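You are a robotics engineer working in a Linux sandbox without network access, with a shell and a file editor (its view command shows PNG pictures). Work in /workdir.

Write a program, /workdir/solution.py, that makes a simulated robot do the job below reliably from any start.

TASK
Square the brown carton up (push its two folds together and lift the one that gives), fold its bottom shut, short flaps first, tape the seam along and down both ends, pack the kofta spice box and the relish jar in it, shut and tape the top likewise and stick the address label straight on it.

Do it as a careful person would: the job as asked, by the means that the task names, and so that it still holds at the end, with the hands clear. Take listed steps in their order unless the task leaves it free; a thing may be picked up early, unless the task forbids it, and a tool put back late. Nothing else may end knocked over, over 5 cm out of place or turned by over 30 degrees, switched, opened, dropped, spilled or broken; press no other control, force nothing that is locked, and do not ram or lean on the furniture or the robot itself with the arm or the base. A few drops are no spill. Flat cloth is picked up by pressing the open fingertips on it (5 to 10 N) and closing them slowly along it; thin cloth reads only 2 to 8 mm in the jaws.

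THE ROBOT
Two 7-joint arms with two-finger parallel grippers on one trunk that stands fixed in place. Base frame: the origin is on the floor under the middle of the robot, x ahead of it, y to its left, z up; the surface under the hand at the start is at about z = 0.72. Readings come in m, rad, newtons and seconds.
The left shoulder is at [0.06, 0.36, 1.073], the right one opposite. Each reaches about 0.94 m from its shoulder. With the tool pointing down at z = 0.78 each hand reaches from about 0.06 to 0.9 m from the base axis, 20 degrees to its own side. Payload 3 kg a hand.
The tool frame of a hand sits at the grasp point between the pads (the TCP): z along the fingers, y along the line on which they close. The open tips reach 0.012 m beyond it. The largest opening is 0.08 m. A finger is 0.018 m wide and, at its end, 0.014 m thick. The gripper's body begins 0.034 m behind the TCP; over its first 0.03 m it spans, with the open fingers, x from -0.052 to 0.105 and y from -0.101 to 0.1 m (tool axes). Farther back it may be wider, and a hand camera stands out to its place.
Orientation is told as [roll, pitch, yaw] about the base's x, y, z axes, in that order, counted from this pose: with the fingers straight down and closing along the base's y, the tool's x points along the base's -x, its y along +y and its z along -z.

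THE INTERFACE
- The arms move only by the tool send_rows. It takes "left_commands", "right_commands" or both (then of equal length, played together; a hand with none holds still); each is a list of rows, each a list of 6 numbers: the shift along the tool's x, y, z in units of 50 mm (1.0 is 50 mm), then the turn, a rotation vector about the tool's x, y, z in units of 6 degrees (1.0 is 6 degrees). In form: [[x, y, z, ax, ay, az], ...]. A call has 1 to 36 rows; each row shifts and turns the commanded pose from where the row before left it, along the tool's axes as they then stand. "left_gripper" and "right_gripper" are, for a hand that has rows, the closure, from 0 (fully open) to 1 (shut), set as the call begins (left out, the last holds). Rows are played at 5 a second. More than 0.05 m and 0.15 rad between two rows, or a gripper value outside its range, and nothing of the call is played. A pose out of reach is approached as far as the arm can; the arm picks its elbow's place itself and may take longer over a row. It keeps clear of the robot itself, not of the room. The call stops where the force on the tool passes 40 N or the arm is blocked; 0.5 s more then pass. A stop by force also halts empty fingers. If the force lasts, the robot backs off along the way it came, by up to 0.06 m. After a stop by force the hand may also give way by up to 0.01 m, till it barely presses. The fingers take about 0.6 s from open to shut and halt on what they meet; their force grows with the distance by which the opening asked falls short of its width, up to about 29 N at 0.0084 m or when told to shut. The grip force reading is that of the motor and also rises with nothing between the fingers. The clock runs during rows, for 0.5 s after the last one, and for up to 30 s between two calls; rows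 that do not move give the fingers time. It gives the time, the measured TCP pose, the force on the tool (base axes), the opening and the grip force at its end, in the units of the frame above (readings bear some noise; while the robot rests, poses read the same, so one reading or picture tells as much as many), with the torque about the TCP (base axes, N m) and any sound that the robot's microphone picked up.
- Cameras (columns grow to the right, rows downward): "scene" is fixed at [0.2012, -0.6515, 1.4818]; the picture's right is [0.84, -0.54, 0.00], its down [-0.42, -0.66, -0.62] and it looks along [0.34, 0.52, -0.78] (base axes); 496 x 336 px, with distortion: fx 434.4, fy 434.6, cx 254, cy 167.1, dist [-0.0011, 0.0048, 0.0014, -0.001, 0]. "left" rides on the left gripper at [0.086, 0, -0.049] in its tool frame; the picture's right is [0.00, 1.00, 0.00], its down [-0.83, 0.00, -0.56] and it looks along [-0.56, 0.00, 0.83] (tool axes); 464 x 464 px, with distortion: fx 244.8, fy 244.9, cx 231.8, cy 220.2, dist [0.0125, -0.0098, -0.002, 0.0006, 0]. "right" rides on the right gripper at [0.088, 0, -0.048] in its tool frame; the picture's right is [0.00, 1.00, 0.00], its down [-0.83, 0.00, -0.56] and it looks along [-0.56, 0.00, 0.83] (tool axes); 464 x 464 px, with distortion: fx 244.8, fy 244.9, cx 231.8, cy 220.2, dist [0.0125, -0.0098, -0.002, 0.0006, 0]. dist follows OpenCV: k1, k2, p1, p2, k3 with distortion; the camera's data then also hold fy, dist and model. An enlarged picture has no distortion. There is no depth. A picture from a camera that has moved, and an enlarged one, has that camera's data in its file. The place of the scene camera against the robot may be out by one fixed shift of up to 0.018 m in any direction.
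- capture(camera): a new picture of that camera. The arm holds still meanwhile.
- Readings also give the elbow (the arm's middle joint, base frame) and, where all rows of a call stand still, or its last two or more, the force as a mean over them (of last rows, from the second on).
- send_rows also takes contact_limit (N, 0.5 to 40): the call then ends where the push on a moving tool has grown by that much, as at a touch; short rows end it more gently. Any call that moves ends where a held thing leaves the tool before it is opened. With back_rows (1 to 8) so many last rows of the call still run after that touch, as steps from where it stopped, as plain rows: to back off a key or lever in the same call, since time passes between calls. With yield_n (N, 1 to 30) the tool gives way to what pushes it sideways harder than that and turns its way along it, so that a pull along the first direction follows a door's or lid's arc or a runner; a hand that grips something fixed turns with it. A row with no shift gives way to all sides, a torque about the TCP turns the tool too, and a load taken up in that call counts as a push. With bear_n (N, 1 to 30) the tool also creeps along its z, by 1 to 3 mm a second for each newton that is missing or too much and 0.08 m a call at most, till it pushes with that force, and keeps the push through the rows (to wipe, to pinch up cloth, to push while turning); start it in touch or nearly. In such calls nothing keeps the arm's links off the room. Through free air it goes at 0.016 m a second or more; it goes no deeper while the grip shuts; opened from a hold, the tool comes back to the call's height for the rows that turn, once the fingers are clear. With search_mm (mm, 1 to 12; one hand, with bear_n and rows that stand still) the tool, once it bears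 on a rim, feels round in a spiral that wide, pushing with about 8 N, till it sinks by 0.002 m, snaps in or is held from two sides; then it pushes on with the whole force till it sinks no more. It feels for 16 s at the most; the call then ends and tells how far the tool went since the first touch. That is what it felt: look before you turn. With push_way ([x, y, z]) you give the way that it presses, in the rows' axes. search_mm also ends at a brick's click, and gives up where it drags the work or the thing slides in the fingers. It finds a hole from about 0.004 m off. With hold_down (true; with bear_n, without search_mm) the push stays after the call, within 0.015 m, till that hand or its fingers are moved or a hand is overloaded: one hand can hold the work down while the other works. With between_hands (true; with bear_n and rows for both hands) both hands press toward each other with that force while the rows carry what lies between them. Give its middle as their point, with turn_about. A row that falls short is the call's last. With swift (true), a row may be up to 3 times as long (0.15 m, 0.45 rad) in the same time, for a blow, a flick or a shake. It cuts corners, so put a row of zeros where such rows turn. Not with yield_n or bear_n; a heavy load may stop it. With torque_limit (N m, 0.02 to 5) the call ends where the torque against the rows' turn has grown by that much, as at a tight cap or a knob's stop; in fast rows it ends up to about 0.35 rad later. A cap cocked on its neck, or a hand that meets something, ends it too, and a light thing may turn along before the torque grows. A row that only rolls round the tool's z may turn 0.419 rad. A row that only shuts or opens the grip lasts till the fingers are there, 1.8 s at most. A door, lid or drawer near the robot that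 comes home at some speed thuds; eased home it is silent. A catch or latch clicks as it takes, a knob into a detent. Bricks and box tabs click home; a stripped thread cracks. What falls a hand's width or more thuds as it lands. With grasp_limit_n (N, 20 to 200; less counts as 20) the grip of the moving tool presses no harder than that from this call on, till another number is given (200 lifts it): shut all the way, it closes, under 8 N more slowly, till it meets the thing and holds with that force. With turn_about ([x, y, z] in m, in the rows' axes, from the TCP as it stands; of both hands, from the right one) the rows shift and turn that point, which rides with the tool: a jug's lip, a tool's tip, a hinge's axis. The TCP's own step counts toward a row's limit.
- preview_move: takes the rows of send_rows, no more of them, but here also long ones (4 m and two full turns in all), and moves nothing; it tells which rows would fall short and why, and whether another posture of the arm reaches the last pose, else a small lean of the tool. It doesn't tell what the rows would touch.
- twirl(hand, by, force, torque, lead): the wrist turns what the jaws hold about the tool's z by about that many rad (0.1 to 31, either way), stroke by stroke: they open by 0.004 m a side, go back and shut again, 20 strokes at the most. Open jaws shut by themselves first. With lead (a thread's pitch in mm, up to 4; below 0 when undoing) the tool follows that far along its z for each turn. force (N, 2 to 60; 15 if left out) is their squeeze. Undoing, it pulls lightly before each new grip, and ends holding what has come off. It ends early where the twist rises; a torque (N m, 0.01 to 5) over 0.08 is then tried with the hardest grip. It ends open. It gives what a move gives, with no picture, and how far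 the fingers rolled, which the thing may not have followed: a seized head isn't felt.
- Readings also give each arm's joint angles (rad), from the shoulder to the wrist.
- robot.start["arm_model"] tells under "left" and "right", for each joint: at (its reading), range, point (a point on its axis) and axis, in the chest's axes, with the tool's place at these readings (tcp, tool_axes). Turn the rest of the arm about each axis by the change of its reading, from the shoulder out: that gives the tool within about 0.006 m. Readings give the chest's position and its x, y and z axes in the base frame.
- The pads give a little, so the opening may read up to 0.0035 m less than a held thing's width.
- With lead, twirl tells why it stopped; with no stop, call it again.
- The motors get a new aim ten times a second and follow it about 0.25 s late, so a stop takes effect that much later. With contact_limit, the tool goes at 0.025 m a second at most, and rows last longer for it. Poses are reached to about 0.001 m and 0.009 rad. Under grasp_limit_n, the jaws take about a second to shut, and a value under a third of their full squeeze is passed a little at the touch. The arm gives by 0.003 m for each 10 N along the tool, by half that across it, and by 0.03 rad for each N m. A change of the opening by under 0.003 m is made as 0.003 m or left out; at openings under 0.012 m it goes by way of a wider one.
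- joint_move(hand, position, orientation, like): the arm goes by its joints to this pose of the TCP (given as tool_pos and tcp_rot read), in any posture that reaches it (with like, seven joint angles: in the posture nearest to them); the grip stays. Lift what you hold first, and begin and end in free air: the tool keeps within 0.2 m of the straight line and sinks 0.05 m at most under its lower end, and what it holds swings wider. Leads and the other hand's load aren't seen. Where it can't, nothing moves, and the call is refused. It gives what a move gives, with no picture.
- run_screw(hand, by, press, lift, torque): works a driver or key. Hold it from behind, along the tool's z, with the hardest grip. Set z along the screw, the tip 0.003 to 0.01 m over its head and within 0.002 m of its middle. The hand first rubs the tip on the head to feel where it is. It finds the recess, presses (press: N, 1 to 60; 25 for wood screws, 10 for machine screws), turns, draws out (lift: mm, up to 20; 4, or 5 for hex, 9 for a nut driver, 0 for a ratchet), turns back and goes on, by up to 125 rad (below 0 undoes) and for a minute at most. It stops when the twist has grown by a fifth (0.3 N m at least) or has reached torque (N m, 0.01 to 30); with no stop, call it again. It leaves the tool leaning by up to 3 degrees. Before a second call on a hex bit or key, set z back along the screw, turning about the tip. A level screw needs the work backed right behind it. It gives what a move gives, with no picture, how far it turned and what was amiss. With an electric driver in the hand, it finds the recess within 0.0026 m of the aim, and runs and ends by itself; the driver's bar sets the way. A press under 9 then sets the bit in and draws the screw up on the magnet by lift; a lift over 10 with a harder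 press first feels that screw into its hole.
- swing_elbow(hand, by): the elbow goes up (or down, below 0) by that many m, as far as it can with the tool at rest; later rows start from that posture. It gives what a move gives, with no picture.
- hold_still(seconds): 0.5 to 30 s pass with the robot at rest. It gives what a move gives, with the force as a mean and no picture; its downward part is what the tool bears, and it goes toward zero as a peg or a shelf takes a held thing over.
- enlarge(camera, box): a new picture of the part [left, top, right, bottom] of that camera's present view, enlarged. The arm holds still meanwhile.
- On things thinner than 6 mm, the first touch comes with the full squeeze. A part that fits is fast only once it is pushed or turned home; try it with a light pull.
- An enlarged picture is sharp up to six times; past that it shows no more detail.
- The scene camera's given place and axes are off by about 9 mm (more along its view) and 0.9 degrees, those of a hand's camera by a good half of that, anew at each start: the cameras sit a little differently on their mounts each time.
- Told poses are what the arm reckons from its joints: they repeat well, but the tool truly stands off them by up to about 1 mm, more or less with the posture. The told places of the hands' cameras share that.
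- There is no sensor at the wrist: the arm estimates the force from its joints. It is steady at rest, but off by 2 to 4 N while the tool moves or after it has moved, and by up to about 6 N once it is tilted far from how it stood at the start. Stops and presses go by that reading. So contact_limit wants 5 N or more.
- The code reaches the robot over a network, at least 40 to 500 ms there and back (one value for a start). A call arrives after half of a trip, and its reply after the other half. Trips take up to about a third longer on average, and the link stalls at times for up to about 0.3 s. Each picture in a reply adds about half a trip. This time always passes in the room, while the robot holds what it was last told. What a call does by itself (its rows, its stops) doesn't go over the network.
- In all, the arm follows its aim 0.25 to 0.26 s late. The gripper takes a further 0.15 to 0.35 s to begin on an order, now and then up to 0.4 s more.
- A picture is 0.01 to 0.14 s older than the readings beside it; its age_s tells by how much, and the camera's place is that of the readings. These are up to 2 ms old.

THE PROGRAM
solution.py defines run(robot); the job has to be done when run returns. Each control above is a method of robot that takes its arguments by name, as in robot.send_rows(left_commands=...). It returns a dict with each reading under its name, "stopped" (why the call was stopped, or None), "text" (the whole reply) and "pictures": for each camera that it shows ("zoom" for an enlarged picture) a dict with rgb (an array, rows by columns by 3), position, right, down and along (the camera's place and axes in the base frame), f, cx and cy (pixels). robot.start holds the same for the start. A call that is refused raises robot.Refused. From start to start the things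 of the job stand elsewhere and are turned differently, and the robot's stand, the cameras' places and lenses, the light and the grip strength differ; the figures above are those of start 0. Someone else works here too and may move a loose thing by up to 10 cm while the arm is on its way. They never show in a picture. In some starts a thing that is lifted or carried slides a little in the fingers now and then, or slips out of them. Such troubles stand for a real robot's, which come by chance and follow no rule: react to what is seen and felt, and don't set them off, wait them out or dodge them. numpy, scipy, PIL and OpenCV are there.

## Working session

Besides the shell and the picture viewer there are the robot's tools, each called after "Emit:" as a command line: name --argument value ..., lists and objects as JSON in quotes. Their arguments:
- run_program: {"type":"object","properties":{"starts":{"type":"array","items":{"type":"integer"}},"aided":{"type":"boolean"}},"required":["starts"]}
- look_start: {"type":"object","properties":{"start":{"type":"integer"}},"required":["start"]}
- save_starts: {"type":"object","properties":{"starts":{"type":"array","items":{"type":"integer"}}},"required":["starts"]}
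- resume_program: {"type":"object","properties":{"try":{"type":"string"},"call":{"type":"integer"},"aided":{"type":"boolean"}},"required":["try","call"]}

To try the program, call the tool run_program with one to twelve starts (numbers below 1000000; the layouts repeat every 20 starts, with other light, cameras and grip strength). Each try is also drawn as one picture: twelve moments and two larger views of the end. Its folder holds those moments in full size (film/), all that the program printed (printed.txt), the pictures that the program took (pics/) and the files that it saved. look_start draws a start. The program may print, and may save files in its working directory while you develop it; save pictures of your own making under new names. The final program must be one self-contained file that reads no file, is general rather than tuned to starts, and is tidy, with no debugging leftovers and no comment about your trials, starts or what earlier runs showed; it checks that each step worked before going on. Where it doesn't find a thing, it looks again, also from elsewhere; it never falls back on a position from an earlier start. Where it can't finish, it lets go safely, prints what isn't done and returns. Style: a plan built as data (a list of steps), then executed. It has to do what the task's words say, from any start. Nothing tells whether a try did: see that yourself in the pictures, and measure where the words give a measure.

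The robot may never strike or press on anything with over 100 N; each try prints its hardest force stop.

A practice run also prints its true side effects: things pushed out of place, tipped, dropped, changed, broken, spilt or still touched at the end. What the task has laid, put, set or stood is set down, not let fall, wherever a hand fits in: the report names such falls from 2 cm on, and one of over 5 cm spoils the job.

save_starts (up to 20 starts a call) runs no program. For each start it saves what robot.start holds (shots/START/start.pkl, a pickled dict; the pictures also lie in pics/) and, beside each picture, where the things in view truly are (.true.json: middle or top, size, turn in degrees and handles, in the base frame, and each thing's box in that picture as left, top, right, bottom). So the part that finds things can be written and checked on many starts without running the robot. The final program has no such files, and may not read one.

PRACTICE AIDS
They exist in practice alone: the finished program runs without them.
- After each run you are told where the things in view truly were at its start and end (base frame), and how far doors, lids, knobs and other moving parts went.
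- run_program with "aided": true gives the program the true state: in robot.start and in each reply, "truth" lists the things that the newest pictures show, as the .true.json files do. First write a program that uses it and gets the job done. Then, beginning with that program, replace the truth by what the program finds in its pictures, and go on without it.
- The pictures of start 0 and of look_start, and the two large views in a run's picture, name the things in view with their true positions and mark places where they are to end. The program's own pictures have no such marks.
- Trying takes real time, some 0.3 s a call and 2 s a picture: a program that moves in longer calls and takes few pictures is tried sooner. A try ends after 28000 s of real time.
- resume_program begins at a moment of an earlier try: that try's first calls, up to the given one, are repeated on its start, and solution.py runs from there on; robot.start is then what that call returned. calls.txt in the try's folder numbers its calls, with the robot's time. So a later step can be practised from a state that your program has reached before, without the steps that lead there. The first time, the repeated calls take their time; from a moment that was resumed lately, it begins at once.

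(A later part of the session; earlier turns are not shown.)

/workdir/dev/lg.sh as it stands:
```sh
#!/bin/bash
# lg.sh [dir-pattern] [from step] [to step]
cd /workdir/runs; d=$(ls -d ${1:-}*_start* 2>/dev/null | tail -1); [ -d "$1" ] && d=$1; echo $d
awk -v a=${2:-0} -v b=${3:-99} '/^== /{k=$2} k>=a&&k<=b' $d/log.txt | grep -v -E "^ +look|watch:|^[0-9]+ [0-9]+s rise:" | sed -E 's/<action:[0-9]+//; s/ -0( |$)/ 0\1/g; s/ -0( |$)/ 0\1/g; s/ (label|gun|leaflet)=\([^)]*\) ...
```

Emit:
run_program --starts '[44,46,49,50,52,53,57,58,59]' --aided true

```text
start 44: the program ran to its end; ended at 1019 s after 400 calls; force stops 0; side effects: none; picture: runs/091_start44/film.png
truly, at the start (base frame, m): brown carton middle [0.493, -0.256, 0.722], turned -70.0 degrees; kofta spice box middle [0.499, 0.092, 0.74], turned 28.0 degrees; brown carton inside top [0.451, -0.271, 0.798], turned -70.0 degrees; relish jar middle [0.503, -0.029, 0.752], turned -13.0 degrees; address label middle [0.654, 0.002, 0.795], turned -65.0 degrees; brown carton back wall middle [0.544, -0.397, 0.731], turned to 178.0 degrees (shut 90.0, open 0.0); brown carton back bottom flap middle [0.46, -0.427, 0.731], turned to 0.0 degrees (shut 90.0, open 0.0); brown carton right wall middle [0.555, -0.43, 0.724], turned to 2.0 degrees (shut 90.0, open 0.0); brown carton right bottom flap middle [0.475, -0.459, 0.724], turned to -0.0 degrees (shut 90.0, open 0.0); label feeder middle [0.678, 0.013, 0.757], turned -65.0 degrees; brown carton back top flap middle [0.627, -0.367, 0.731], turned to 0.0 degrees (shut 90.0, open 0.0); brown carton front bottom flap middle [0.41, -0.286, 0.722], turned to 0.0 degrees (shut 90.0, open 0.0); red tape gun middle [0.518, -0.606, 0.749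], turned 13.0 degrees; brown carton left wall middle [0.482, -0.223, 0.728], turned to 2.0 degrees (shut 90.0, open 0.0); brown carton left bottom flap middle [0.402, -0.251, 0.728], turned to 0.0 degrees (shut 90.0, open 0.0); brown carton front top flap middle [0.577, -0.226, 0.722], turned to 0.0 degrees (shut 90.0, open 0.0)
truly, at the end (base frame, m): brown carton middle [0.523, -0.095, 0.773], turned 20.0 degrees; address label middle [0.505, -0.149, 0.825], turned -67.0 degrees; brown carton front top flap middle [0.536, -0.131, 0.823], turned to 90.1 degrees (shut 90.0, open 0.0); brown carton left top flap middle [0.482, -0.191, 0.819], turned to 89.8 degrees (shut 90.0, open 0.0); brown carton back top flap middle [0.566, -0.203, 0.823], turned to 89.9 degrees (shut 90.0, open 0.0); brown carton left wall middle [0.446, -0.205, 0.772], turned to 88.6 degrees (shut 90.0, open 0.0); brown carton back wall middle [0.579, -0.238, 0.772], turned to 91.4 degrees (shut 90.0, open 0.0); brown carton right top flap middle [0.621, -0.142, 0.819], turned to 89.8 degrees (shut 90.0, open 0.0); brown carton right wall middle [0.656, -0.129, 0.772], turned to 88.6 degrees (shut 90.0, open 0.0); red tape gun middle [0.518, -0.606, 0.749], turned 14.0 degrees; leaflet middle [0.808, -0.348, 0.853], turned -93.0 degrees; label feeder middle [0.679, 0.013, 0.757], turned -65.0 degrees
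truly, parts that move: brown carton back wall turns from 90 (shut) to 0 (open) degrees: 178 at the start, 45 to 178 on the way, 91.4 at the end; brown carton back bottom flap turns from 90 (shut) to 0 (open) degrees: 0 at the start, -13.9 to 90.4 on the way, 90 at the end; brown carton right wall turns from 90 (shut) to 0 (open) degrees: 2 at the start, 2 to 135 on the way, 88.6 at the end; brown carton right bottom flap turns from 90 (shut) to 0 (open) degrees: -0 at the start, -0 to 115.6 on the way, 89.7 at the end; brown carton back top flap turns from 90 (shut) to 0 (open) degrees: 0 at the start, -99.4 to 90.3 on the way, 89.9 at the end; brown carton front bottom flap turns from 90 (shut) to 0 (open) degrees: 0 at the start, -2.2 to 90.3 on the way, 90 at the end; brown carton left wall turns from 90 (shut) to 0 (open) degrees: 2 at the start, 2 to 135 on the way, 88.6 at the end; brown carton left bottom flap turns from 90 (shut) to 0 (open) degrees: 0 at the start, 0 to 112.4 on the way, 89.7 at the end
The carton is packed, taped and labelled.

start 46: the program ran to its end; ended at 875 s after 415 calls; force stops 0; side effects: none; picture: runs/091_start46/film.png
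truly, at the start (base frame, m): brown carton middle [0.6, -0.125, 0.722], turned -90.0 degrees; kofta spice box middle [0.475, 0.192, 0.74], turned 3.0 degrees; brown carton inside top [0.555, -0.125, 0.798], turned -90.0 degrees; relish jar middle [0.496, 0.027, 0.752], turned 95.0 degrees; address label middle [0.695, 0.13, 0.795], turned -90.0 degrees; brown carton back wall middle [0.6, -0.275, 0.731], turned to 178.0 degrees (shut 90.0, open 0.0); brown carton right wall middle [0.6, -0.31, 0.724], turned to 2.0 degrees (shut 90.0, open 0.0); brown carton back top flap middle [0.689, -0.275, 0.731], turned to 0.0 degrees (shut 90.0, open 0.0); brown carton back bottom flap middle [0.511, -0.275, 0.731], turned to 0.0 degrees (shut 90.0, open 0.0); label feeder middle [0.721, 0.13, 0.757], turned -90.0 degrees; red tape gun middle [0.564, -0.556, 0.749], turned 10.0 degrees; brown carton front top flap middle [0.689, -0.125, 0.722], turned to 0.0 degrees (shut 90.0, open 0.0); brown carton front bottom flap middle [0.511, -0.125, 0.722], turned to 0.0 degrees (shut 90.0, open 0.0); brown carton left wall middle [0.6, -0.09, 0.728], turned to 2.0 degrees (shut 90.0, open 0.0); brown carton left top flap middle [0.685, -0.09, 0.728], turned to 0.0 degrees (shut 90.0, open 0.0); brown carton left bottom flap middle [0.515, -0.09, 0.728], turned to 0.0 degrees (shut 90.0, open 0.0)
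truly, at the end (base frame, m): brown carton middle [0.524, -0.092, 0.772], turned 18.0 degrees; address label middle [0.527, -0.137, 0.825], turned -72.0 degrees; brown carton front top flap middle [0.536, -0.129, 0.823], turned to 90.2 degrees (shut 90.0, open 0.0); brown carton back top flap middle [0.563, -0.201, 0.823], turned to 90.1 degrees (shut 90.0, open 0.0); brown carton left top flap middle [0.479, -0.187, 0.819], turned to 89.9 degrees (shut 90.0, open 0.0); brown carton back wall middle [0.575, -0.237, 0.772], turned to 91.5 degrees (shut 90.0, open 0.0); brown carton left wall middle [0.443, -0.2, 0.772], turned to 88.5 degrees (shut 90.0, open 0.0); brown carton right top flap middle [0.62, -0.143, 0.819], turned to 89.9 degrees (shut 90.0, open 0.0); brown carton right wall middle [0.656, -0.13, 0.772], turned to 88.5 degrees (shut 90.0, open 0.0); red tape gun middle [0.563, -0.559, 0.749], turned 12.0 degrees
truly, parts that move: brown carton back wall turns from 90 (shut) to 0 (open) degrees: 178 at the start, 45 to 178 on the way, 91.5 at the end; brown carton right wall turns from 90 (shut) to 0 (open) degrees: 2 at the start, 2 to 135 on the way, 88.5 at the end; brown carton back top flap turns from 90 (shut) to 0 (open) degrees: 0 at the start, -99 to 90.3 on the way, 90.1 at the end; brown carton back bottom flap turns from 90 (shut) to 0 (open) degrees: 0 at the start, -18.5 to 90.3 on the way, 90 at the end; brown carton front top flap turns from 90 (shut) to 0 (open) degrees: 0 at the start, -99.1 to 90.3 on the way, 90.2 at the end; brown carton front bottom flap turns from 90 (shut) to 0 (open) degrees: 0 at the start, -2.5 to 90.3 on the way, 90 at the end; brown carton left wall turns from 90 (shut) to 0 (open) degrees: 2 at the start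, 2 to 135 on the way, 88.5 at the end; brown carton left top flap turns from 90 (shut) to 0 (open) degrees: 0 at the start, -0.4 to 118 on the way, 89.9 at the end
Trouble on trying to pack the spice box: stopped in row 6 (right hand): the held thing left the tool; the comm
The carton is packed, taped and labelled.

start 49: the program ran to its end; ended at 993 s after 400 calls; force stops 0; side effects: none; picture: runs/091_start49/film.png
truly, at the start (base frame, m): brown carton middle [0.569, -0.215, 0.722], turned -96.0 degrees; kofta spice box middle [0.6, -0.003, 0.74], turned -99.0 degrees; brown carton inside top [0.525, -0.21, 0.798], turned -96.0 degrees; relish jar middle [0.611, 0.164, 0.752], turned -70.0 degrees; address label middle [0.722, 0.042, 0.795], turned -79.0 degrees; label feeder middle [0.748, 0.047, 0.757], turned -79.0 degrees; brown carton back bottom flap middle [0.464, -0.354, 0.731], turned to 0.0 degrees (shut 90.0, open 0.0); brown carton front bottom flap middle [0.481, -0.205, 0.722], turned to 0.0 degrees (shut 90.0, open 0.0); brown carton left bottom flap middle [0.489, -0.17, 0.728], turned to 0.0 degrees (shut 90.0, open 0.0); brown carton right bottom flap middle [0.464, -0.389, 0.724], turned to -0.0 degrees (shut 90.0, open 0.0); brown carton back wall middle [0.552, -0.364, 0.731], turned to 178.0 degrees (shut 90.0, open 0.0); brown carton left wall middle [0.573, -0.18, 0.728], turned to 2.0 degrees (shut 90.0, open 0.0); brown carton right wall middle [0.548, -0.399, 0.724], turned to 2.0 degrees (shut 90.0, open 0.0); brown carton back top flap middle [0.641, -0.374, 0.731], turned to 0.0 degrees (shut 90.0, open 0.0); brown carton front top flap middle [0.657, -0.225, 0.722], turned to 0.0 degrees (shut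 90.0, open 0.0); brown carton left top flap middle [0.657, -0.189, 0.728], turned to 0.0 degrees (shut 90.0, open 0.0)
truly, at the end (base frame, m): brown carton middle [0.552, -0.065, 0.773], turned 13.0 degrees; address label middle [0.553, -0.108, 0.825], turned -77.0 degrees; brown carton back top flap middle [0.582, -0.177, 0.823], turned to 90.0 degrees (shut 90.0, open 0.0); brown carton front top flap middle [0.561, -0.103, 0.823], turned to 90.2 degrees (shut 90.0, open 0.0); brown carton left top flap middle [0.5, -0.156, 0.819], turned to 89.9 degrees (shut 90.0, open 0.0); brown carton back wall middle [0.591, -0.214, 0.772], turned to 91.7 degrees (shut 90.0, open 0.0); brown carton right top flap middle [0.644, -0.124, 0.819], turned to 89.9 degrees (shut 90.0, open 0.0); brown carton left wall middle [0.463, -0.165, 0.772], turned to 88.3 degrees (shut 90.0, open 0.0); brown carton right wall middle [0.681, -0.114, 0.772], turned to 88.3 degrees (shut 90.0, open 0.0); red tape gun middle [0.615, -0.562, 0.749], turned -10.0 degrees; label feeder middle [0.748, 0.047, 0.757], turned -79.0 degrees
truly, parts that move: brown carton back bottom flap turns from 90 (shut) to 0 (open) degrees: 0 at the start, -18.1 to 90.3 on the way, 90 at the end; brown carton front bottom flap turns from 90 (shut) to 0 (open) degrees: 0 at the start, -2.4 to 90.3 on the way, 89.9 at the end; brown carton left bottom flap turns from 90 (shut) to 0 (open) degrees: 0 at the start, 0 to 114.4 on the way, 89.7 at the end; brown carton right bottom flap turns from 90 (shut) to 0 (open) degrees: -0 at the start, -0 to 113.2 on the way, 89.7 at the end; brown carton back wall turns from 90 (shut) to 0 (open) degrees: 178 at the start, 45 to 178 on the way, 91.7 at the end; brown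 carton left wall turns from 90 (shut) to 0 (open) degrees: 2 at the start, 2 to 135 on the way, 88.3 at the end; brown carton right wall turns from 90 (shut) to 0 (open) degrees: 2 at the start, 2 to 135 on the way, 88.3 at the end; brown carton back top flap turns from 90 (shut) to 0 (open) degrees: 0 at the start, -98.4 to 90.3 on the way, 90 at the end
Trouble on trying to pack the relish jar: the jar is not where it was
The carton is packed, taped and labelled.

start 50: the program ran to its end; ended at 197 s after 101 calls; force stops 0; side effects: none; picture: runs/091_start50/film.png
truly, at the start (base frame, m): brown carton middle [0.6, -0.225, 0.722], turned -90.0 degrees; kofta spice box middle [0.516, 0.037, 0.74], turned -58.0 degrees; brown carton inside top [0.555, -0.225, 0.798], turned -90.0 degrees; relish jar middle [0.597, 0.071, 0.752], turned 86.0 degrees; address label middle [0.695, 0.03, 0.795], turned -90.0 degrees; brown carton back bottom flap middle [0.511, -0.375, 0.731], turned to 0.0 degrees (shut 90.0, open 0.0); brown carton right bottom flap middle [0.515, -0.41, 0.724], turned to -0.0 degrees (shut 90.0, open 0.0); label feeder middle [0.721, 0.03, 0.757], turned -90.0 degrees; brown carton front bottom flap middle [0.511, -0.225, 0.722], turned to 0.0 degrees (shut 90.0, open 0.0); brown carton left bottom flap middle [0.515, -0.19, 0.728], turned to 0.0 degrees (shut 90.0, open 0.0); brown carton back wall middle [0.6, -0.375, 0.731], turned to 178.0 degrees (shut 90.0, open 0.0); brown carton right wall middle [0.6, -0.41, 0.724], turned to 2.0 degrees (shut 90.0, open 0.0); brown carton left wall middle [0.6, -0.19, 0.728], turned to 2.0 degrees (shut 90.0, open 0.0); brown carton back top flap middle [0.689, -0.375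, 0.731], turned to 0.0 degrees (shut 90.0, open 0.0); brown carton right top flap middle [0.685, -0.41, 0.724], turned to -0.0 degrees (shut 90.0, open 0.0); brown carton front top flap middle [0.689, -0.225, 0.722], turned to 0.0 degrees (shut 90.0, open 0.0)
truly, at the end (base frame, m): brown carton middle [0.502, -0.191, 0.722], turned -89.0 degrees; kofta spice box middle [0.489, 0.27, 0.74], turned 0.0 degrees; relish jar middle [0.611, 0.178, 0.752], turned 26.0 degrees; address label middle [0.695, 0.03, 0.795], turned -90.0 degrees; brown carton back bottom flap middle [0.414, -0.222, 0.873], turned to 0.0 degrees (shut 90.0, open 0.0); brown carton back wall middle [0.503, -0.221, 0.873], turned to 101.4 degrees (shut 90.0, open 0.0); brown carton back top flap middle [0.591, -0.219, 0.873], turned to 0.0 degrees (shut 90.0, open 0.0); brown carton left bottom flap middle [0.415, -0.096, 0.798], turned to 0.0 degrees (shut 90.0, open 0.0); brown carton right bottom flap middle [0.42, -0.319, 0.797], turned to 0.0 degrees (shut 90.0, open 0.0); brown carton right wall middle [0.504, -0.318, 0.797], turned to 78.6 degrees (shut 90.0, open 0.0); brown carton left wall middle [0.5, -0.094, 0.798], turned to 78.6 degrees (shut 90.0, open 0.0); brown carton right top flap middle [0.589, -0.316, 0.797], turned to -0.0 degrees (shut 90.0, open 0.0); brown carton left top flap middle [0.585, -0.092, 0.798], turned to 0.0 degrees (shut 90.0, open 0.0); brown carton front bottom flap middle [0.413, -0.193, 0.722], turned to 0.3 degrees (shut 90.0, open 0.0)
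truly, parts that move: brown carton back bottom flap turns from 90 (shut) to 0 (open) degrees: 0 at the start, 0 to 0 on the way, 0 at the end; brown carton right bottom flap turns from 90 (shut) to 0 (open) degrees: -0 at the start, -0 to -0 on the way, 0 at the end; brown carton front bottom flap turns from 90 (shut) to 0 (open) degrees: 0 at the start, 0 to 0.3 on the way, 0.3 at the end; brown carton left bottom flap turns from 90 (shut) to 0 (open) degrees: 0 at the start, 0 to 0 on the way, 0 at the end; brown carton back wall turns from 90 (shut) to 0 (open) degrees: 178 at the start, 45 to 178 on the way, 101.4 at the end; brown carton right wall turns from 90 (shut) to 0 (open) degrees: 2 at the start, 2 to 135 on the way, 78.6 at the end; brown carton left wall turns from 90 (shut) to 0 (open) degrees: 2 at the start, 2 to 135 on the way, 78.6 at the end; brown carton back top flap turns from 90 (shut) to 0 (open) degrees: 0 at the start, 0 to 0 on the way, 0 at the end
Trouble on trying to stand it bottom up: left hand out of reach, approached as far as the arm can: row 17 (row
Trouble on trying to stand it bottom up: left hand out of reach, approached as far as the arm can: row 18 (row
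Trouble on trying to stand it bottom up: left hand out of reach, approached as far as the arm can: row 18 (row
Stopped, as it doesn't work. Not done: stand it bottom up; fold the bottom's short flaps; turn it for taping;

start 52: the program ran to its end; ended at 950 s after 439 calls; force stops 2, the hardest at 40 N; side effects: none; picture: runs/091_start52/film.png
truly, at the start (base frame, m): brown carton middle [0.551, -0.242, 0.722], turned -95.0 degrees; kofta spice box middle [0.523, 0.051, 0.74], turned -19.0 degrees; brown carton inside top [0.506, -0.238, 0.798], turned -95.0 degrees; relish jar middle [0.74, -0.098, 0.752], turned -22.0 degrees; address label middle [0.738, 0.025, 0.795], turned -68.0 degrees; brown carton back bottom flap middle [0.45, -0.384, 0.731], turned to 0.0 degrees (shut 90.0, open 0.0); brown carton back wall middle [0.538, -0.391, 0.731], turned to 178.0 degrees (shut 90.0, open 0.0); brown carton front bottom flap middle [0.462, -0.234, 0.722], turned to 0.0 degrees (shut 90.0, open 0.0); label feeder middle [0.763, 0.034, 0.757], turned -68.0 degrees; brown carton left bottom flap middle [0.469, -0.199, 0.728], turned to 0.0 degrees (shut 90.0, open 0.0); brown carton left wall middle [0.553, -0.207, 0.728], turned to 2.0 degrees (shut 90.0, open 0.0); brown carton back top flap middle [0.627, -0.398, 0.731], turned to 0.0 degrees (shut 90.0, open 0.0); brown carton front top flap middle [0.639, -0.249, 0.722], turned to 0.0 degrees (shut 90.0, open 0.0); brown carton left top flap middle [0.638, -0.214, 0.728], turned to 0.0 degrees (shut 90.0, open 0.0)
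truly, at the end (base frame, m): brown carton middle [0.564, -0.068, 0.773], turned 12.0 degrees; address label middle [0.532, -0.115, 0.825], turned -77.0 degrees; brown carton back top flap middle [0.591, -0.18, 0.823], turned to 90.0 degrees (shut 90.0, open 0.0); brown carton left top flap middle [0.509, -0.157, 0.819], turned to 89.8 degrees (shut 90.0, open 0.0); brown carton front top flap middle [0.572, -0.105, 0.823], turned to 90.1 degrees (shut 90.0, open 0.0); brown carton back wall middle [0.599, -0.217, 0.772], turned to 91.6 degrees (shut 90.0, open 0.0); brown carton left wall middle [0.472, -0.165, 0.772], turned to 88.4 degrees (shut 90.0, open 0.0); brown carton right top flap middle [0.654, -0.129, 0.819], turned to 89.8 degrees (shut 90.0, open 0.0)
truly, parts that move: brown carton back bottom flap turns from 90 (shut) to 0 (open) degrees: 0 at the start, -16.4 to 90.5 on the way, 90 at the end; brown carton back wall turns from 90 (shut) to 0 (open) degrees: 178 at the start, 45 to 178 on the way, 91.6 at the end; brown carton front bottom flap turns from 90 (shut) to 0 (open) degrees: 0 at the start, -2.3 to 90.3 on the way, 90 at the end; brown carton left bottom flap turns from 90 (shut) to 0 (open) degrees: 0 at the start, 0 to 113.3 on the way, 89.7 at the end; brown carton left wall turns from 90 (shut) to 0 (open) degrees: 2 at the start, 2 to 135 on the way, 88.4 at the end; brown carton back top flap turns from 90 (shut) to 0 (open) degrees: 0 at the start, -100 to 90.6 on the way, 90 at the end; brown carton front top flap turns from 90 (shut) to 0 (open) degrees: 0 at the start, -99 to 90.3 on the way, 90.1 at the end; brown carton left top flap turns from 90 (shut) to 0 (open) degrees: 0 at the start, 0 to 117.2 on the way, 89.8 at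 the end
Trouble on trying to tape the bottom: stopped in row 17 (right hand): the held thing left the tool; the comman
Trouble on trying to peel the label off: stopped in row 11 (left hand): the force on the tool passed its limit
Trouble on trying to peel the label off: stopped in row 11 (left hand): the force on the tool passed its limit
The carton is packed, taped and labelled.

start 53: the program ran to its end; ended at 904 s after 393 calls; force stops 0; side effects: none; picture: runs/091_start53/film.png
truly, at the start (base frame, m): brown carton middle [0.494, -0.071, 0.722], turned -65.0 degrees; kofta spice box middle [0.466, 0.274, 0.74], turned -163.0 degrees; brown carton inside top [0.454, -0.09, 0.798], turned -65.0 degrees; relish jar middle [0.373, 0.12, 0.752], turned -113.0 degrees; address label middle [0.587, 0.148, 0.795], turned -69.0 degrees; brown carton back wall middle [0.558, -0.207, 0.731], turned to 178.0 degrees (shut 90.0, open 0.0); brown carton back bottom flap middle [0.477, -0.244, 0.731], turned to 0.0 degrees (shut 90.0, open 0.0); brown carton right wall middle [0.573, -0.239, 0.724], turned to 2.0 degrees (shut 90.0, open 0.0); brown carton right bottom flap middle [0.496, -0.275, 0.724], turned to -0.0 degrees (shut 90.0, open 0.0); brown carton back top flap middle [0.638, -0.169, 0.731], turned to 0.0 degrees (shut 90.0, open 0.0); brown carton front bottom flap middle [0.414, -0.109, 0.722], turned to 0.0 degrees (shut 90.0, open 0.0); brown carton left wall middle [0.48, -0.039, 0.728], turned to 2.0 degrees (shut 90.0, open 0.0); brown carton left bottom flap middle [0.403, -0.075, 0.728], turned to 0.0 degrees (shut 90.0, open 0.0); brown carton front top flap middle [0.575, -0.033, 0.722], turned to 0.0 degrees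 (shut 90.0, open 0.0); brown carton left top flap middle [0.556, -0.003, 0.728], turned to 0.0 degrees (shut 90.0, open 0.0); label feeder middle [0.611, 0.158, 0.757], turned -69.0 degrees
truly, at the end (base frame, m): brown carton middle [0.505, -0.108, 0.773], turned 25.0 degrees; address label middle [0.516, -0.148, 0.825], turned -64.0 degrees; brown carton front top flap middle [0.522, -0.142, 0.823], turned to 90.2 degrees (shut 90.0, open 0.0); brown carton left top flap middle [0.473, -0.208, 0.819], turned to 89.8 degrees (shut 90.0, open 0.0); brown carton back top flap middle [0.557, -0.211, 0.823], turned to 90.0 degrees (shut 90.0, open 0.0); brown carton back wall middle [0.574, -0.245, 0.772], turned to 91.2 degrees (shut 90.0, open 0.0); brown carton left wall middle [0.438, -0.225, 0.772], turned to 88.8 degrees (shut 90.0, open 0.0); brown carton right top flap middle [0.606, -0.146, 0.819], turned to 89.8 degrees (shut 90.0, open 0.0); red tape gun middle [0.541, -0.509, 0.749], turned 15.0 degrees; brown carton right wall middle [0.641, -0.129, 0.772], turned to 88.8 degrees (shut 90.0, open 0.0); label feeder middle [0.611, 0.158, 0.757], turned -69.0 degrees; leaflet middle [0.845, -0.209, 0.853], turned -88.0 degrees
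truly, parts that move: brown carton back wall turns from 90 (shut) to 0 (open) degrees: 178 at the start, 45 to 178 on the way, 91.2 at the end; brown carton back bottom flap turns from 90 (shut) to 0 (open) degrees: 0 at the start, -17 to 90.5 on the way, 90 at the end; brown carton right wall turns from 90 (shut) to 0 (open) degrees: 2 at the start, 2 to 135 on the way, 88.8 at the end; brown carton right bottom flap turns from 90 (shut) to 0 (open) degrees: -0 at the start, -0 to 114 on the way, 89.7 at the end; brown carton back top flap turns from 90 (shut) to 0 (open) degrees: 0 at the start, -99.1 to 90.3 on the way, 90 at the end; brown carton front bottom flap turns from 90 (shut) to 0 (open) degrees: 0 at the start, -2.3 to 90.3 on the way, 89.9 at the end; brown carton left wall turns from 90 (shut) to 0 (open) degrees: 2 at the start, 2 to 135 on the way, 88.8 at the end; brown carton left bottom flap turns from 90 (shut) to 0 (open) degrees: 0 at the start, 0 to 110.2 on the way, 89.7 at the end
The carton is packed, taped and labelled.

start 57: the program ran to its end; ended at 204 s after 99 calls; force stops 0; side effects: none; picture: runs/091_start57/film.png
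truly, at the start (base frame, m): brown carton middle [0.514, -0.127, 0.722], turned -87.0 degrees; kofta spice box middle [0.6, 0.2, 0.74], turned -64.0 degrees; brown carton inside top [0.47, -0.13, 0.798], turned -87.0 degrees; relish jar middle [0.393, 0.045, 0.752], turned -58.0 degrees; address label middle [0.594, 0.065, 0.795], turned -88.0 degrees; label feeder middle [0.62, 0.066, 0.757], turned -88.0 degrees; brown carton back wall middle [0.521, -0.277, 0.731], turned to 178.0 degrees (shut 90.0, open 0.0); brown carton right wall middle [0.523, -0.312, 0.724], turned to 2.0 degrees (shut 90.0, open 0.0); brown carton back top flap middle [0.61, -0.273, 0.731], turned to 0.0 degrees (shut 90.0, open 0.0); brown carton right top flap middle [0.608, -0.308, 0.724], turned to -0.0 degrees (shut 90.0, open 0.0); brown carton back bottom flap middle [0.433, -0.281, 0.731], turned to 0.0 degrees (shut 90.0, open 0.0); brown carton right bottom flap middle [0.438, -0.316, 0.724], turned to -0.0 degrees (shut 90.0, open 0.0); red tape gun middle [0.492, -0.5, 0.749], turned 10.0 degrees; leaflet middle [0.8, -0.184, 0.853], turned -88.0 degrees; brown carton left top flap middle [0.597, -0.088, 0.728], turned to 0.0 degrees (shut 90.0, open 0.0); brown carton front top flap middle [0.603, -0.123, 0.722], turned to 0.0 degrees (shut 90.0, open 0.0)
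truly, at the end (base frame, m): brown carton middle [0.418, -0.14, 0.722], turned -87.0 degrees; kofta spice box middle [0.609, 0.268, 0.74], turned 45.0 degrees; relish jar middle [0.4, 0.239, 0.752], turned -58.0 degrees; address label middle [0.594, 0.065, 0.795], turned -88.0 degrees; brown carton back bottom flap middle [0.33, -0.173, 0.873], turned to 0.0 degrees (shut 90.0, open 0.0); brown carton back wall middle [0.419, -0.169, 0.873], turned to 101.2 degrees (shut 90.0, open 0.0); brown carton back top flap middle [0.508, -0.165, 0.873], turned to 0.0 degrees (shut 90.0, open 0.0); brown carton left bottom flap middle [0.328, -0.047, 0.798], turned to 0.0 degrees (shut 90.0, open 0.0); brown carton right bottom flap middle [0.339, -0.27, 0.797], turned to -0.0 degrees (shut 90.0, open 0.0); brown carton right wall middle [0.424, -0.266, 0.797], turned to 78.8 degrees (shut 90.0, open 0.0); brown carton left wall middle [0.413, -0.043, 0.798], turned to 78.8 degrees (shut 90.0, open 0.0); brown carton right top flap middle [0.509, -0.263, 0.797], turned to -0.0 degrees (shut 90.0, open 0.0); brown carton left top flap middle [0.498, -0.039, 0.798], turned to 0.0 degrees (shut 90.0, open 0.0); brown carton front bottom flap middle [0.329, -0.144, 0.722], turned to 0.1 degrees (shut 90.0, open 0.0); red tape gun middle [0.492, -0.5, 0.749], turned 10.0 degrees
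truly, parts that move: brown carton back wall turns from 90 (shut) to 0 (open) degrees: 178 at the start, 45 to 178 on the way, 101.2 at the end; brown carton right wall turns from 90 (shut) to 0 (open) degrees: 2 at the start, 2 to 135 on the way, 78.8 at the end; brown carton back top flap turns from 90 (shut) to 0 (open) degrees: 0 at the start, 0 to 0 on the way, 0 at the end; brown carton right top flap turns from 90 (shut) to 0 (open) degrees: -0 at the start, -0 to -0 on the way, -0 at the end; brown carton back bottom flap turns from 90 (shut) to 0 (open) degrees: 0 at the start, 0 to 0 on the way, 0 at the end; brown carton right bottom flap turns from 90 (shut) to 0 (open) degrees: -0 at the start, -0 to -0 on the way, -0 at the end; brown carton left top flap turns from 90 (shut) to 0 (open) degrees: 0 at the start, 0 to 0 on the way, 0 at the end; brown carton front top flap turns from 90 (shut) to 0 (open) degrees: 0 at the start, 0 to 0.1 on the way, 0.1 at the end
Trouble on trying to stand it bottom up: left hand out of reach, approached as far as the arm can: row 17 (row
Trouble on trying to stand it bottom up: left hand out of reach, approached as far as the arm can: row 17 (row
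Trouble on trying to stand it bottom up: left hand out of reach, approached as far as the arm can: row 17 (row
Stopped, as it doesn't work. Not done: stand it bottom up; fold the bottom's short flaps; turn it for taping;

start 58: the program ran to its end; ended at 1306 s after 510 calls; force stops 3, the hardest at 43 N; side effects: none; picture: runs/091_start58/film.png
truly, at the start (base frame, m): brown carton middle [0.717, -0.161, 0.722], turned -90.0 degrees; kofta spice box middle [0.486, 0.114, 0.74], turned 127.0 degrees; brown carton inside top [0.672, -0.161, 0.798], turned -90.0 degrees; relish jar middle [0.521, -0.003, 0.752], turned -79.0 degrees; address label middle [0.659, 0.115, 0.795], turned -70.0 degrees; label feeder middle [0.683, 0.124, 0.757], turned -70.0 degrees; brown carton back bottom flap middle [0.627, -0.31, 0.731], turned to 0.0 degrees (shut 90.0, open 0.0); brown carton right bottom flap middle [0.631, -0.346, 0.724], turned to -0.0 degrees (shut 90.0, open 0.0); brown carton front bottom flap middle [0.628, -0.161, 0.722], turned to 0.0 degrees (shut 90.0, open 0.0); brown carton left bottom flap middle [0.632, -0.125, 0.728], turned to 0.0 degrees (shut 90.0, open 0.0); brown carton back wall middle [0.716, -0.311, 0.731], turned to 178.0 degrees (shut 90.0, open 0.0); brown carton right wall middle [0.716, -0.346, 0.724], turned to 2.0 degrees (shut 90.0, open 0.0); brown carton left wall middle [0.717, -0.126, 0.728], turned to 2.0 degrees (shut 90.0, open 0.0)
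truly, at the end (base frame, m): brown carton middle [0.526, -0.092, 0.773], turned 19.0 degrees; address label middle [0.525, -0.137, 0.825], turned -70.0 degrees; brown carton front top flap middle [0.538, -0.128, 0.823], turned to 90.1 degrees (shut 90.0, open 0.0); brown carton back top flap middle [0.567, -0.2, 0.823], turned to 90.0 degrees (shut 90.0, open 0.0); brown carton left top flap middle [0.483, -0.187, 0.819], turned to 89.8 degrees (shut 90.0, open 0.0); brown carton back wall middle [0.579, -0.236, 0.772], turned to 91.5 degrees (shut 90.0, open 0.0); brown carton left wall middle [0.447, -0.2, 0.772], turned to 88.5 degrees (shut 90.0, open 0.0); brown carton right top flap middle [0.623, -0.141, 0.819], turned to 89.8 degrees (shut 90.0, open 0.0); brown carton right wall middle [0.658, -0.128, 0.772], turned to 88.5 degrees (shut 90.0, open 0.0); red tape gun middle [0.59, -0.58, 0.749], turned 37.0 degrees; label feeder middle [0.683, 0.124, 0.757], turned -70.0 degrees
truly, parts that move: brown carton back bottom flap turns from 90 (shut) to 0 (open) degrees: 0 at the start, -19.4 to 90.5 on the way, 90 at the end; brown carton right bottom flap turns from 90 (shut) to 0 (open) degrees: -0 at the start, -0 to 117.9 on the way, 89.7 at the end; brown carton front bottom flap turns from 90 (shut) to 0 (open) degrees: 0 at the start, -4.7 to 90.3 on the way, 89.9 at the end; brown carton left bottom flap turns from 90 (shut) to 0 (open) degrees: 0 at the start, 0 to 115.6 on the way, 89.7 at the end; brown carton back wall turns from 90 (shut) to 0 (open) degrees: 178 at the start, 45 to 178 on the way, 91.5 at the end; brown carton right wall turns from 90 (shut) to 0 (open) degrees: 2 at the start, 2 to 135 on the way, 88.5 at the end; brown carton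 left wall turns from 90 (shut) to 0 (open) degrees: 2 at the start, 2 to 135 on the way, 88.5 at the end; brown carton back top flap turns from 90 (shut) to 0 (open) degrees: 0 at the start, -99.2 to 90.6 on the way, 90 at the end
Trouble on trying to fold the bottom's short flaps: stopped in row 26 (right hand): the force on the tool pass
Trouble on trying to fold the bottom's short flaps: stopped in row 19 (right hand): the force on the tool pass
Trouble on trying to tape the bottom: the tape doesn't lie as it should
Trouble on trying to tape the bottom: stopped in row 10 (right hand): the force on the tool passed its limit a
The carton is packed, taped and labelled.

start 59: the program ran to its end; ended at 198 s after 86 calls; force stops 0; side effects: none; picture: runs/091_start59/film.png
truly, at the start (base frame, m): brown carton middle [0.569, -0.231, 0.722], turned -103.0 degrees; kofta spice box middle [0.466, 0.147, 0.74], turned -28.0 degrees; brown carton inside top [0.526, -0.22, 0.798], turned -103.0 degrees; relish jar middle [0.437, -0.008, 0.752], turned -149.0 degrees; address label middle [0.642, 0.092, 0.795], turned -83.0 degrees; brown carton back bottom flap middle [0.449, -0.356, 0.731], turned to 0.0 degrees (shut 90.0, open 0.0); brown carton front bottom flap middle [0.483, -0.21, 0.722], turned to 0.0 degrees (shut 90.0, open 0.0); brown carton left bottom flap middle [0.494, -0.177, 0.728], turned to 0.0 degrees (shut 90.0, open 0.0); brown carton back wall middle [0.535, -0.377, 0.731], turned to 178.0 degrees (shut 90.0, open 0.0); brown carton left wall middle [0.577, -0.196, 0.728], turned to 2.0 degrees (shut 90.0, open 0.0); brown carton right bottom flap middle [0.444, -0.391, 0.724], turned to -0.0 degrees (shut 90.0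, open 0.0); brown carton right wall middle [0.527, -0.411, 0.724], turned to 2.0 degrees (shut 90.0, open 0.0); brown carton back top flap middle [0.622, -0.397, 0.731], turned to 0.0 degrees (shut 90.0, open 0.0); label feeder middle [0.668, 0.095, 0.757], turned -83.0 degrees; brown carton front top flap middle [0.656, -0.251, 0.722], turned to 0.0 degrees (shut 90.0, open 0.0); brown carton left top flap middle [0.66, -0.216, 0.728], turned to 0.0 degrees (shut 90.0, open 0.0)
truly, at the end (base frame, m): brown carton middle [0.491, -0.266, 0.722], turned -103.0 degrees; kofta spice box middle [0.466, 0.147, 0.74], turned -28.0 degrees; relish jar middle [0.521, 0.299, 0.752], turned -149.0 degrees; address label middle [0.642, 0.092, 0.795], turned -83.0 degrees; brown carton back bottom flap middle [0.398, -0.273, 0.873], turned to 0.0 degrees (shut 90.0, open 0.0); brown carton back wall middle [0.485, -0.293, 0.873], turned to 100.9 degrees (shut 90.0, open 0.0); brown carton back top flap middle [0.571, -0.313, 0.873], turned to 0.0 degrees (shut 90.0, open 0.0); brown carton right wall middle [0.462, -0.388, 0.797], turned to 79.1 degrees (shut 90.0, open 0.0); brown carton left bottom flap middle [0.431, -0.151, 0.798], turned to 0.0 degrees (shut 90.0, open 0.0); brown carton right bottom flap middle [0.38, -0.369, 0.797], turned to -0.0 degrees (shut 90.0, open 0.0); brown carton right top flap middle [0.545, -0.408, 0.797], turned to -0.0 degrees (shut 90.0, open 0.0); brown carton left wall middle [0.513, -0.171, 0.798], turned to 79.1 degrees (shut 90.0, open 0.0); brown carton left top flap middle [0.596, -0.19, 0.798], turned to 0.0 degrees (shut 90.0, open 0.0); brown carton front bottom flap middle [0.405, -0.245, 0.722], turned to 0.3 degrees (shut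 90.0, open 0.0); brown carton front top flap middle [0.578, -0.286, 0.722], turned to 0.1 degrees (shut 90.0, open 0.0)
truly, parts that move: brown carton back bottom flap turns from 90 (shut) to 0 (open) degrees: 0 at the start, 0 to 0 on the way, 0 at the end; brown carton front bottom flap turns from 90 (shut) to 0 (open) degrees: 0 at the start, 0 to 0.3 on the way, 0.3 at the end; brown carton left bottom flap turns from 90 (shut) to 0 (open) degrees: 0 at the start, 0 to 0 on the way, 0 at the end; brown carton back wall turns from 90 (shut) to 0 (open) degrees: 178 at the start, 45 to 178 on the way, 100.9 at the end; brown carton left wall turns from 90 (shut) to 0 (open) degrees: 2 at the start, 2 to 135 on the way, 79.1 at the end; brown carton right bottom flap turns from 90 (shut) to 0 (open) degrees: -0 at the start, -0 to -0 on the way, -0 at the end; brown carton right wall turns from 90 (shut) to 0 (open) degrees: 2 at the start, 2 to 135 on the way, 79.1 at the end; brown carton back top flap turns from 90 (shut) to 0 (open) degrees: 0 at the start, 0 to 0 on the way, 0 at the end
Trouble on trying to stand it bottom up: left hand out of reach, approached as far as the arm can: row 17 (row
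Trouble on trying to stand it bottom up: left hand out of reach, approached as far as the arm can: row 17 (row
Trouble on trying to stand it bottom up: left hand out of reach, approached as far as the arm can: row 18 (row
Stopped, as it doesn't work. Not done: stand it bottom up; fold the bottom's short flaps; turn it for taping;
```

```bash
cd /workdir/dev; python sm.py 091; for s in 50 57 59; do W=170 ./lg.sh 091_start$s 4 4 | head -12; done
```

```text
091_start44 last 21 | c 523 -95 773 y20 t90 w89 t 90 90 90 90
091_start46 last 21 | c 524 -92 772 y18 t90 w88 t 90 90 90 90
     11/196 pack:1699 STOP the held thing left the tool; the commanded p
     11/196 pack:1699 thud
     11 rouble('stopped in row 6 (right hand): the held thing left the tool; the commanded pose is now the
     limits  forces 19L30@peel_label:1734
091_start49 last 21 | c 552 -65 773 y13 t90 w88 t 90 90 90 90
     12 rouble('the jar is not where it was') 1164
091_start50 last 4 | c 502 -191 722 y-89 t0 w79 b 0 0 0 0 t 0 0 0 0
     4/80 stand_up:1461 reach
     4 rouble('left hand out of reach, approached as far as the arm can: row 17 (row 17: the arm would me
     4/87 stand_up:1461 reach
     4 rouble('left hand out of reach, approached as far as the arm can: row 18 (row 18: the arm would me
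     4/94 stand_up:1461 reach
     4 rouble('left hand out of reach, approached as far as the arm can: row 18 (row 18: the arm would me
091_start52 last 21 | c 564 -68 773 y12 t90 w88 t 90 90 90 90
     4/84 stand_up:1468 *label 743 26 809 y-68 t0
     4/85 set_down:1331 *label 738 25 795 y-68 t0
     8/143 tape_seam:1596 STOP the held thing left the tool; the commanded p
     8 rouble('stopped in row 17 (right hand): the held thing left the tool; the commanded pose is now th
     19/352 peel_label:1731 STOP the force on the tool passed its limit at 40 
     19 rouble('stopped in row 11 (left hand): the force on the tool passed its limit at 40 N (the reading
     19/361 peel_label:1731 STOP the force on the tool passed its limit at 40 
     19 rouble('stopped in row 11 (left hand): the force on the tool passed its limit at 40 N (the reading
091_start53 last 21 | c 505 -108 773 y25 t90 w89 t 90 90 90 90
091_start57 last 4 | c 418 -140 722 y-87 t0 w79 b 0 0 0 0 t 0 0 0 0
     4/78 stand_up:1461 reach
     4 rouble('left hand out of reach, approached as far as the arm can: row 17 (row 17: the arm would me
     4/86 stand_up:1461 reach
     4 rouble('left hand out of reach, approached as far as the arm can: row 17 (row 17: the arm would me
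     4/93 stand_up:1461 reach
     4 rouble('left hand out of reach, approached as far as the arm can: row 17 (row 17: the arm would me
091_start58 last 21 | c 526 -92 773 y19 t90 w88 t 90 90 90 90
     5/89 fold_short_flaps_together:1486 STOP the force on the tool passed its limit at 42 
     5 rouble('stopped in row 26 (right hand): the force on the tool passed its limit at 42 N (the readin
     5/98 fold_short_flaps_together:1486 STOP the force on the tool passed its limit at 42 
     5 rouble('stopped in row 19 (right hand): the force on the tool passed its limit at 42 N (the readin
     8 rouble("the tape doesn't lie as it should") 47
     8/227 roll:1587 STOP the force on the tool passed its limit at 43 
     8 rouble('stopped in row 10 (right hand): the force on the tool passed its limit at 43 N (the readin
     limits  forces 19L26@peel_label:1734
091_start59 last 4 | c 491 -266 722 y-103 t0 w79 b 0 0 0 0 t 0 0 0 0
     4/64 stand_up:1461 reach
     4 rouble('left hand out of reach, approached as far as the arm can: row 17 (row 17: the arm would me
     4/72 stand_up:1461 reach
     4 rouble('left hand out of reach, approached as far as the arm can: row 17 (row 17: the arm would me
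     4/80 stand_up:1461 reach
     4 rouble('left hand out of reach, approached as far as the arm can: row 18 (row 18: the arm would me
091_start50
== 4 stand it bottom up (call 79)
80 159s stand_up:1461 |L 351 -225 964 F 0 -2 2 w39.7 e12 |R 158 -759 1079 F -2 0 -1 w80.0 e25 tw-0.8 | = left hand out of reach, approached as far as the arm can: row 17 
!! TROUBLE Trouble('left hand out of reach, approached as far as the arm can: row 17 (row 17: the arm would meet the other arm; short by 0.005 m and 0.0 rad)') 772
82 164s park:1113<take_stock:1881 |L 402 250 1080 F 0 -3 0 w39.7 e9 |R 451 -520 1081 F 0 0 -1 w80.0 e9 | = 
   cpu 1s  carton=(0.501,-0.192,-89)[1,-1,0] jar=(0.609,0.178,0)[-2,0] box=(0.488,0.269,0)[-1,-1,0] sh 78 fl 0 0 0 0 | c 502 -191 722 y-89 t0 w79 b 0 0 0 0 t 0 0 0 0
== 4 stand it bottom up (call 86)
87 172s stand_up:1461 |L 350 -225 958 F -1 -4 1 w39.7 e7 |R 160 -760 1080 F -1 1 1 w80.0 e26 tw-0.8 | = left hand out of reach, approached as far as the arm can: row 18 (
!! TROUBLE Trouble('left hand out of reach, approached as far as the arm can: row 18 (row 18: the arm would meet the other arm; short by 0.042 m and 0.0 rad)') 772
89 177s park:1113<take_stock:1881 |L 400 249 1080 F -2 -2 2 w39.7 e14 |R 451 -522 1080 F -2 0 0 w80.0 e9 | = 
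   drift right 2.0 -0.9 -0.2 0.69
   cpu 1s  carton=(0.501,-0.192,-89)[1,-1,0] jar=(0.609,0.178,0)[-2,0] box=(0.488,0.269,0)[-1,-1,0] sh 78 fl 0 0 0 0 | c 502 -191 722 y-89 t0 w79 b 0 0 0 0 t 0 0 0 0
091_start57
== 4 stand it bottom up (call 77)
78 162s stand_up:1461 |L 269 -178 980 F 1 1 -2 w40.0 e8 |R 159 -759 1080 F 0 1 0 w79.9 e37 tw-0.9 | = left hand out of reach, approached as far as the arm can: row 17 (ro
!! TROUBLE Trouble('left hand out of reach, approached as far as the arm can: row 17 (row 17: the arm would meet the other arm; short by 0.019 m and 0.0 rad)') 772
80 168s park:1113<take_stock:1881 |L 401 250 1078 F 0 -1 -3 w40.0 e12 |R 450 -520 1080 F 0 1 -1 w79.9 e17 | = 
81 171s take_posture:814<untwist:1121 |R 450 -521 1080 F -1 0 1 w79.9 e0 | = 
   cpu 1s  carton=(0.419,-0.140,-87)[0,1,-0] jar=(0.401,0.239,0)[1,0] box=(0.610,0.268,45)[1,-1,0] sh 78 fl 0 0 0 0 | c 418 -140 722 y-87 t0 w79 b 0 0 0 0 t 0 0 0 0
== 4 stand it bottom up (call 85)
86 180s stand_up:1461 |L 269 -178 970 F 0 1 -2 w40.0 e7 |R 160 -760 1080 F -1 2 -1 w79.9 e15 | = left hand out of reach, approached as far as the arm can: row 17 (row 17:
!! TROUBLE Trouble('left hand out of reach, approached as far as the arm can: row 17 (row 17: the arm would meet the other arm; short by 0.011 m and 0.0 rad)') 772
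88 185s park:1113<take_stock:1881 |L 401 250 1080 F 0 0 -2 w40.0 e14 |R 452 -521 1079 F 0 0 0 w79.9 e2 | = 
   drift right 1.4 -1.2 1.1 0.35
091_start59
== 4 stand it bottom up (call 62)
63 140s park:1113 |L 399 250 1080 F 1 -1 0 w80.0 e-5 |R 450 -519 1081 F 0 0 -1 w80.0 e10 | = 
64 144s stand_up:1461 |L 336 -260 966 F 4 0 -1 w40.0 e26 tw0.8 |R 160 -759 1081 F 1 2 -2 w80.0 e28 tw-0.8 | = left hand out of reach, approached as far as the arm can: ro
!! TROUBLE Trouble('left hand out of reach, approached as far as the arm can: row 17 (row 17: the arm would meet the other arm; short by 0.005 m and 0.0 rad)') 772
66 150s park:1113<take_stock:1881 |L 400 250 1082 F 0 -1 0 w40.0 e-6 |R 451 -520 1079 F 0 1 -1 w80.0 e10 | = 
   cpu 1s  carton=(0.492,-0.265,-103)[-1,0,-0] jar=(0.520,0.300,0)[-1,1] box=(0.466,0.147,152)[-0,-0,-0] sh 79 fl 0 0 0 0 | c 491 -266 722 y-103 t0 w79 b 0 0 0 0 t 0 0 0 
== 4 stand it bottom up (call 70)
71 160s park:1113 |L 400 251 1082 F 0 -1 -1 w80.0 e-7 |R 450 -520 1079 F 0 0 0 w80.0 e10 | = 
72 165s stand_up:1461 |L 337 -259 964 F 4 -1 -1 w40.0 e29 tw0.9 |R 161 -760 1080 F -1 0 -2 w80.0 e27 tw-0.8 | = left hand out of reach, approached as far as the arm can: 
!! TROUBLE Trouble('left hand out of reach, approached as far as the arm can: row 17 (row 17: the arm would meet the other arm; short by 0.004 m and 0.0 rad)') 772
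74 170s park:1113<take_stock:1881 |L 402 249 1080 F 0 0 -1 w40.0 e-8 |R 449 -522 1080 F 0 -1 0 w80.0 e10 | = 
```

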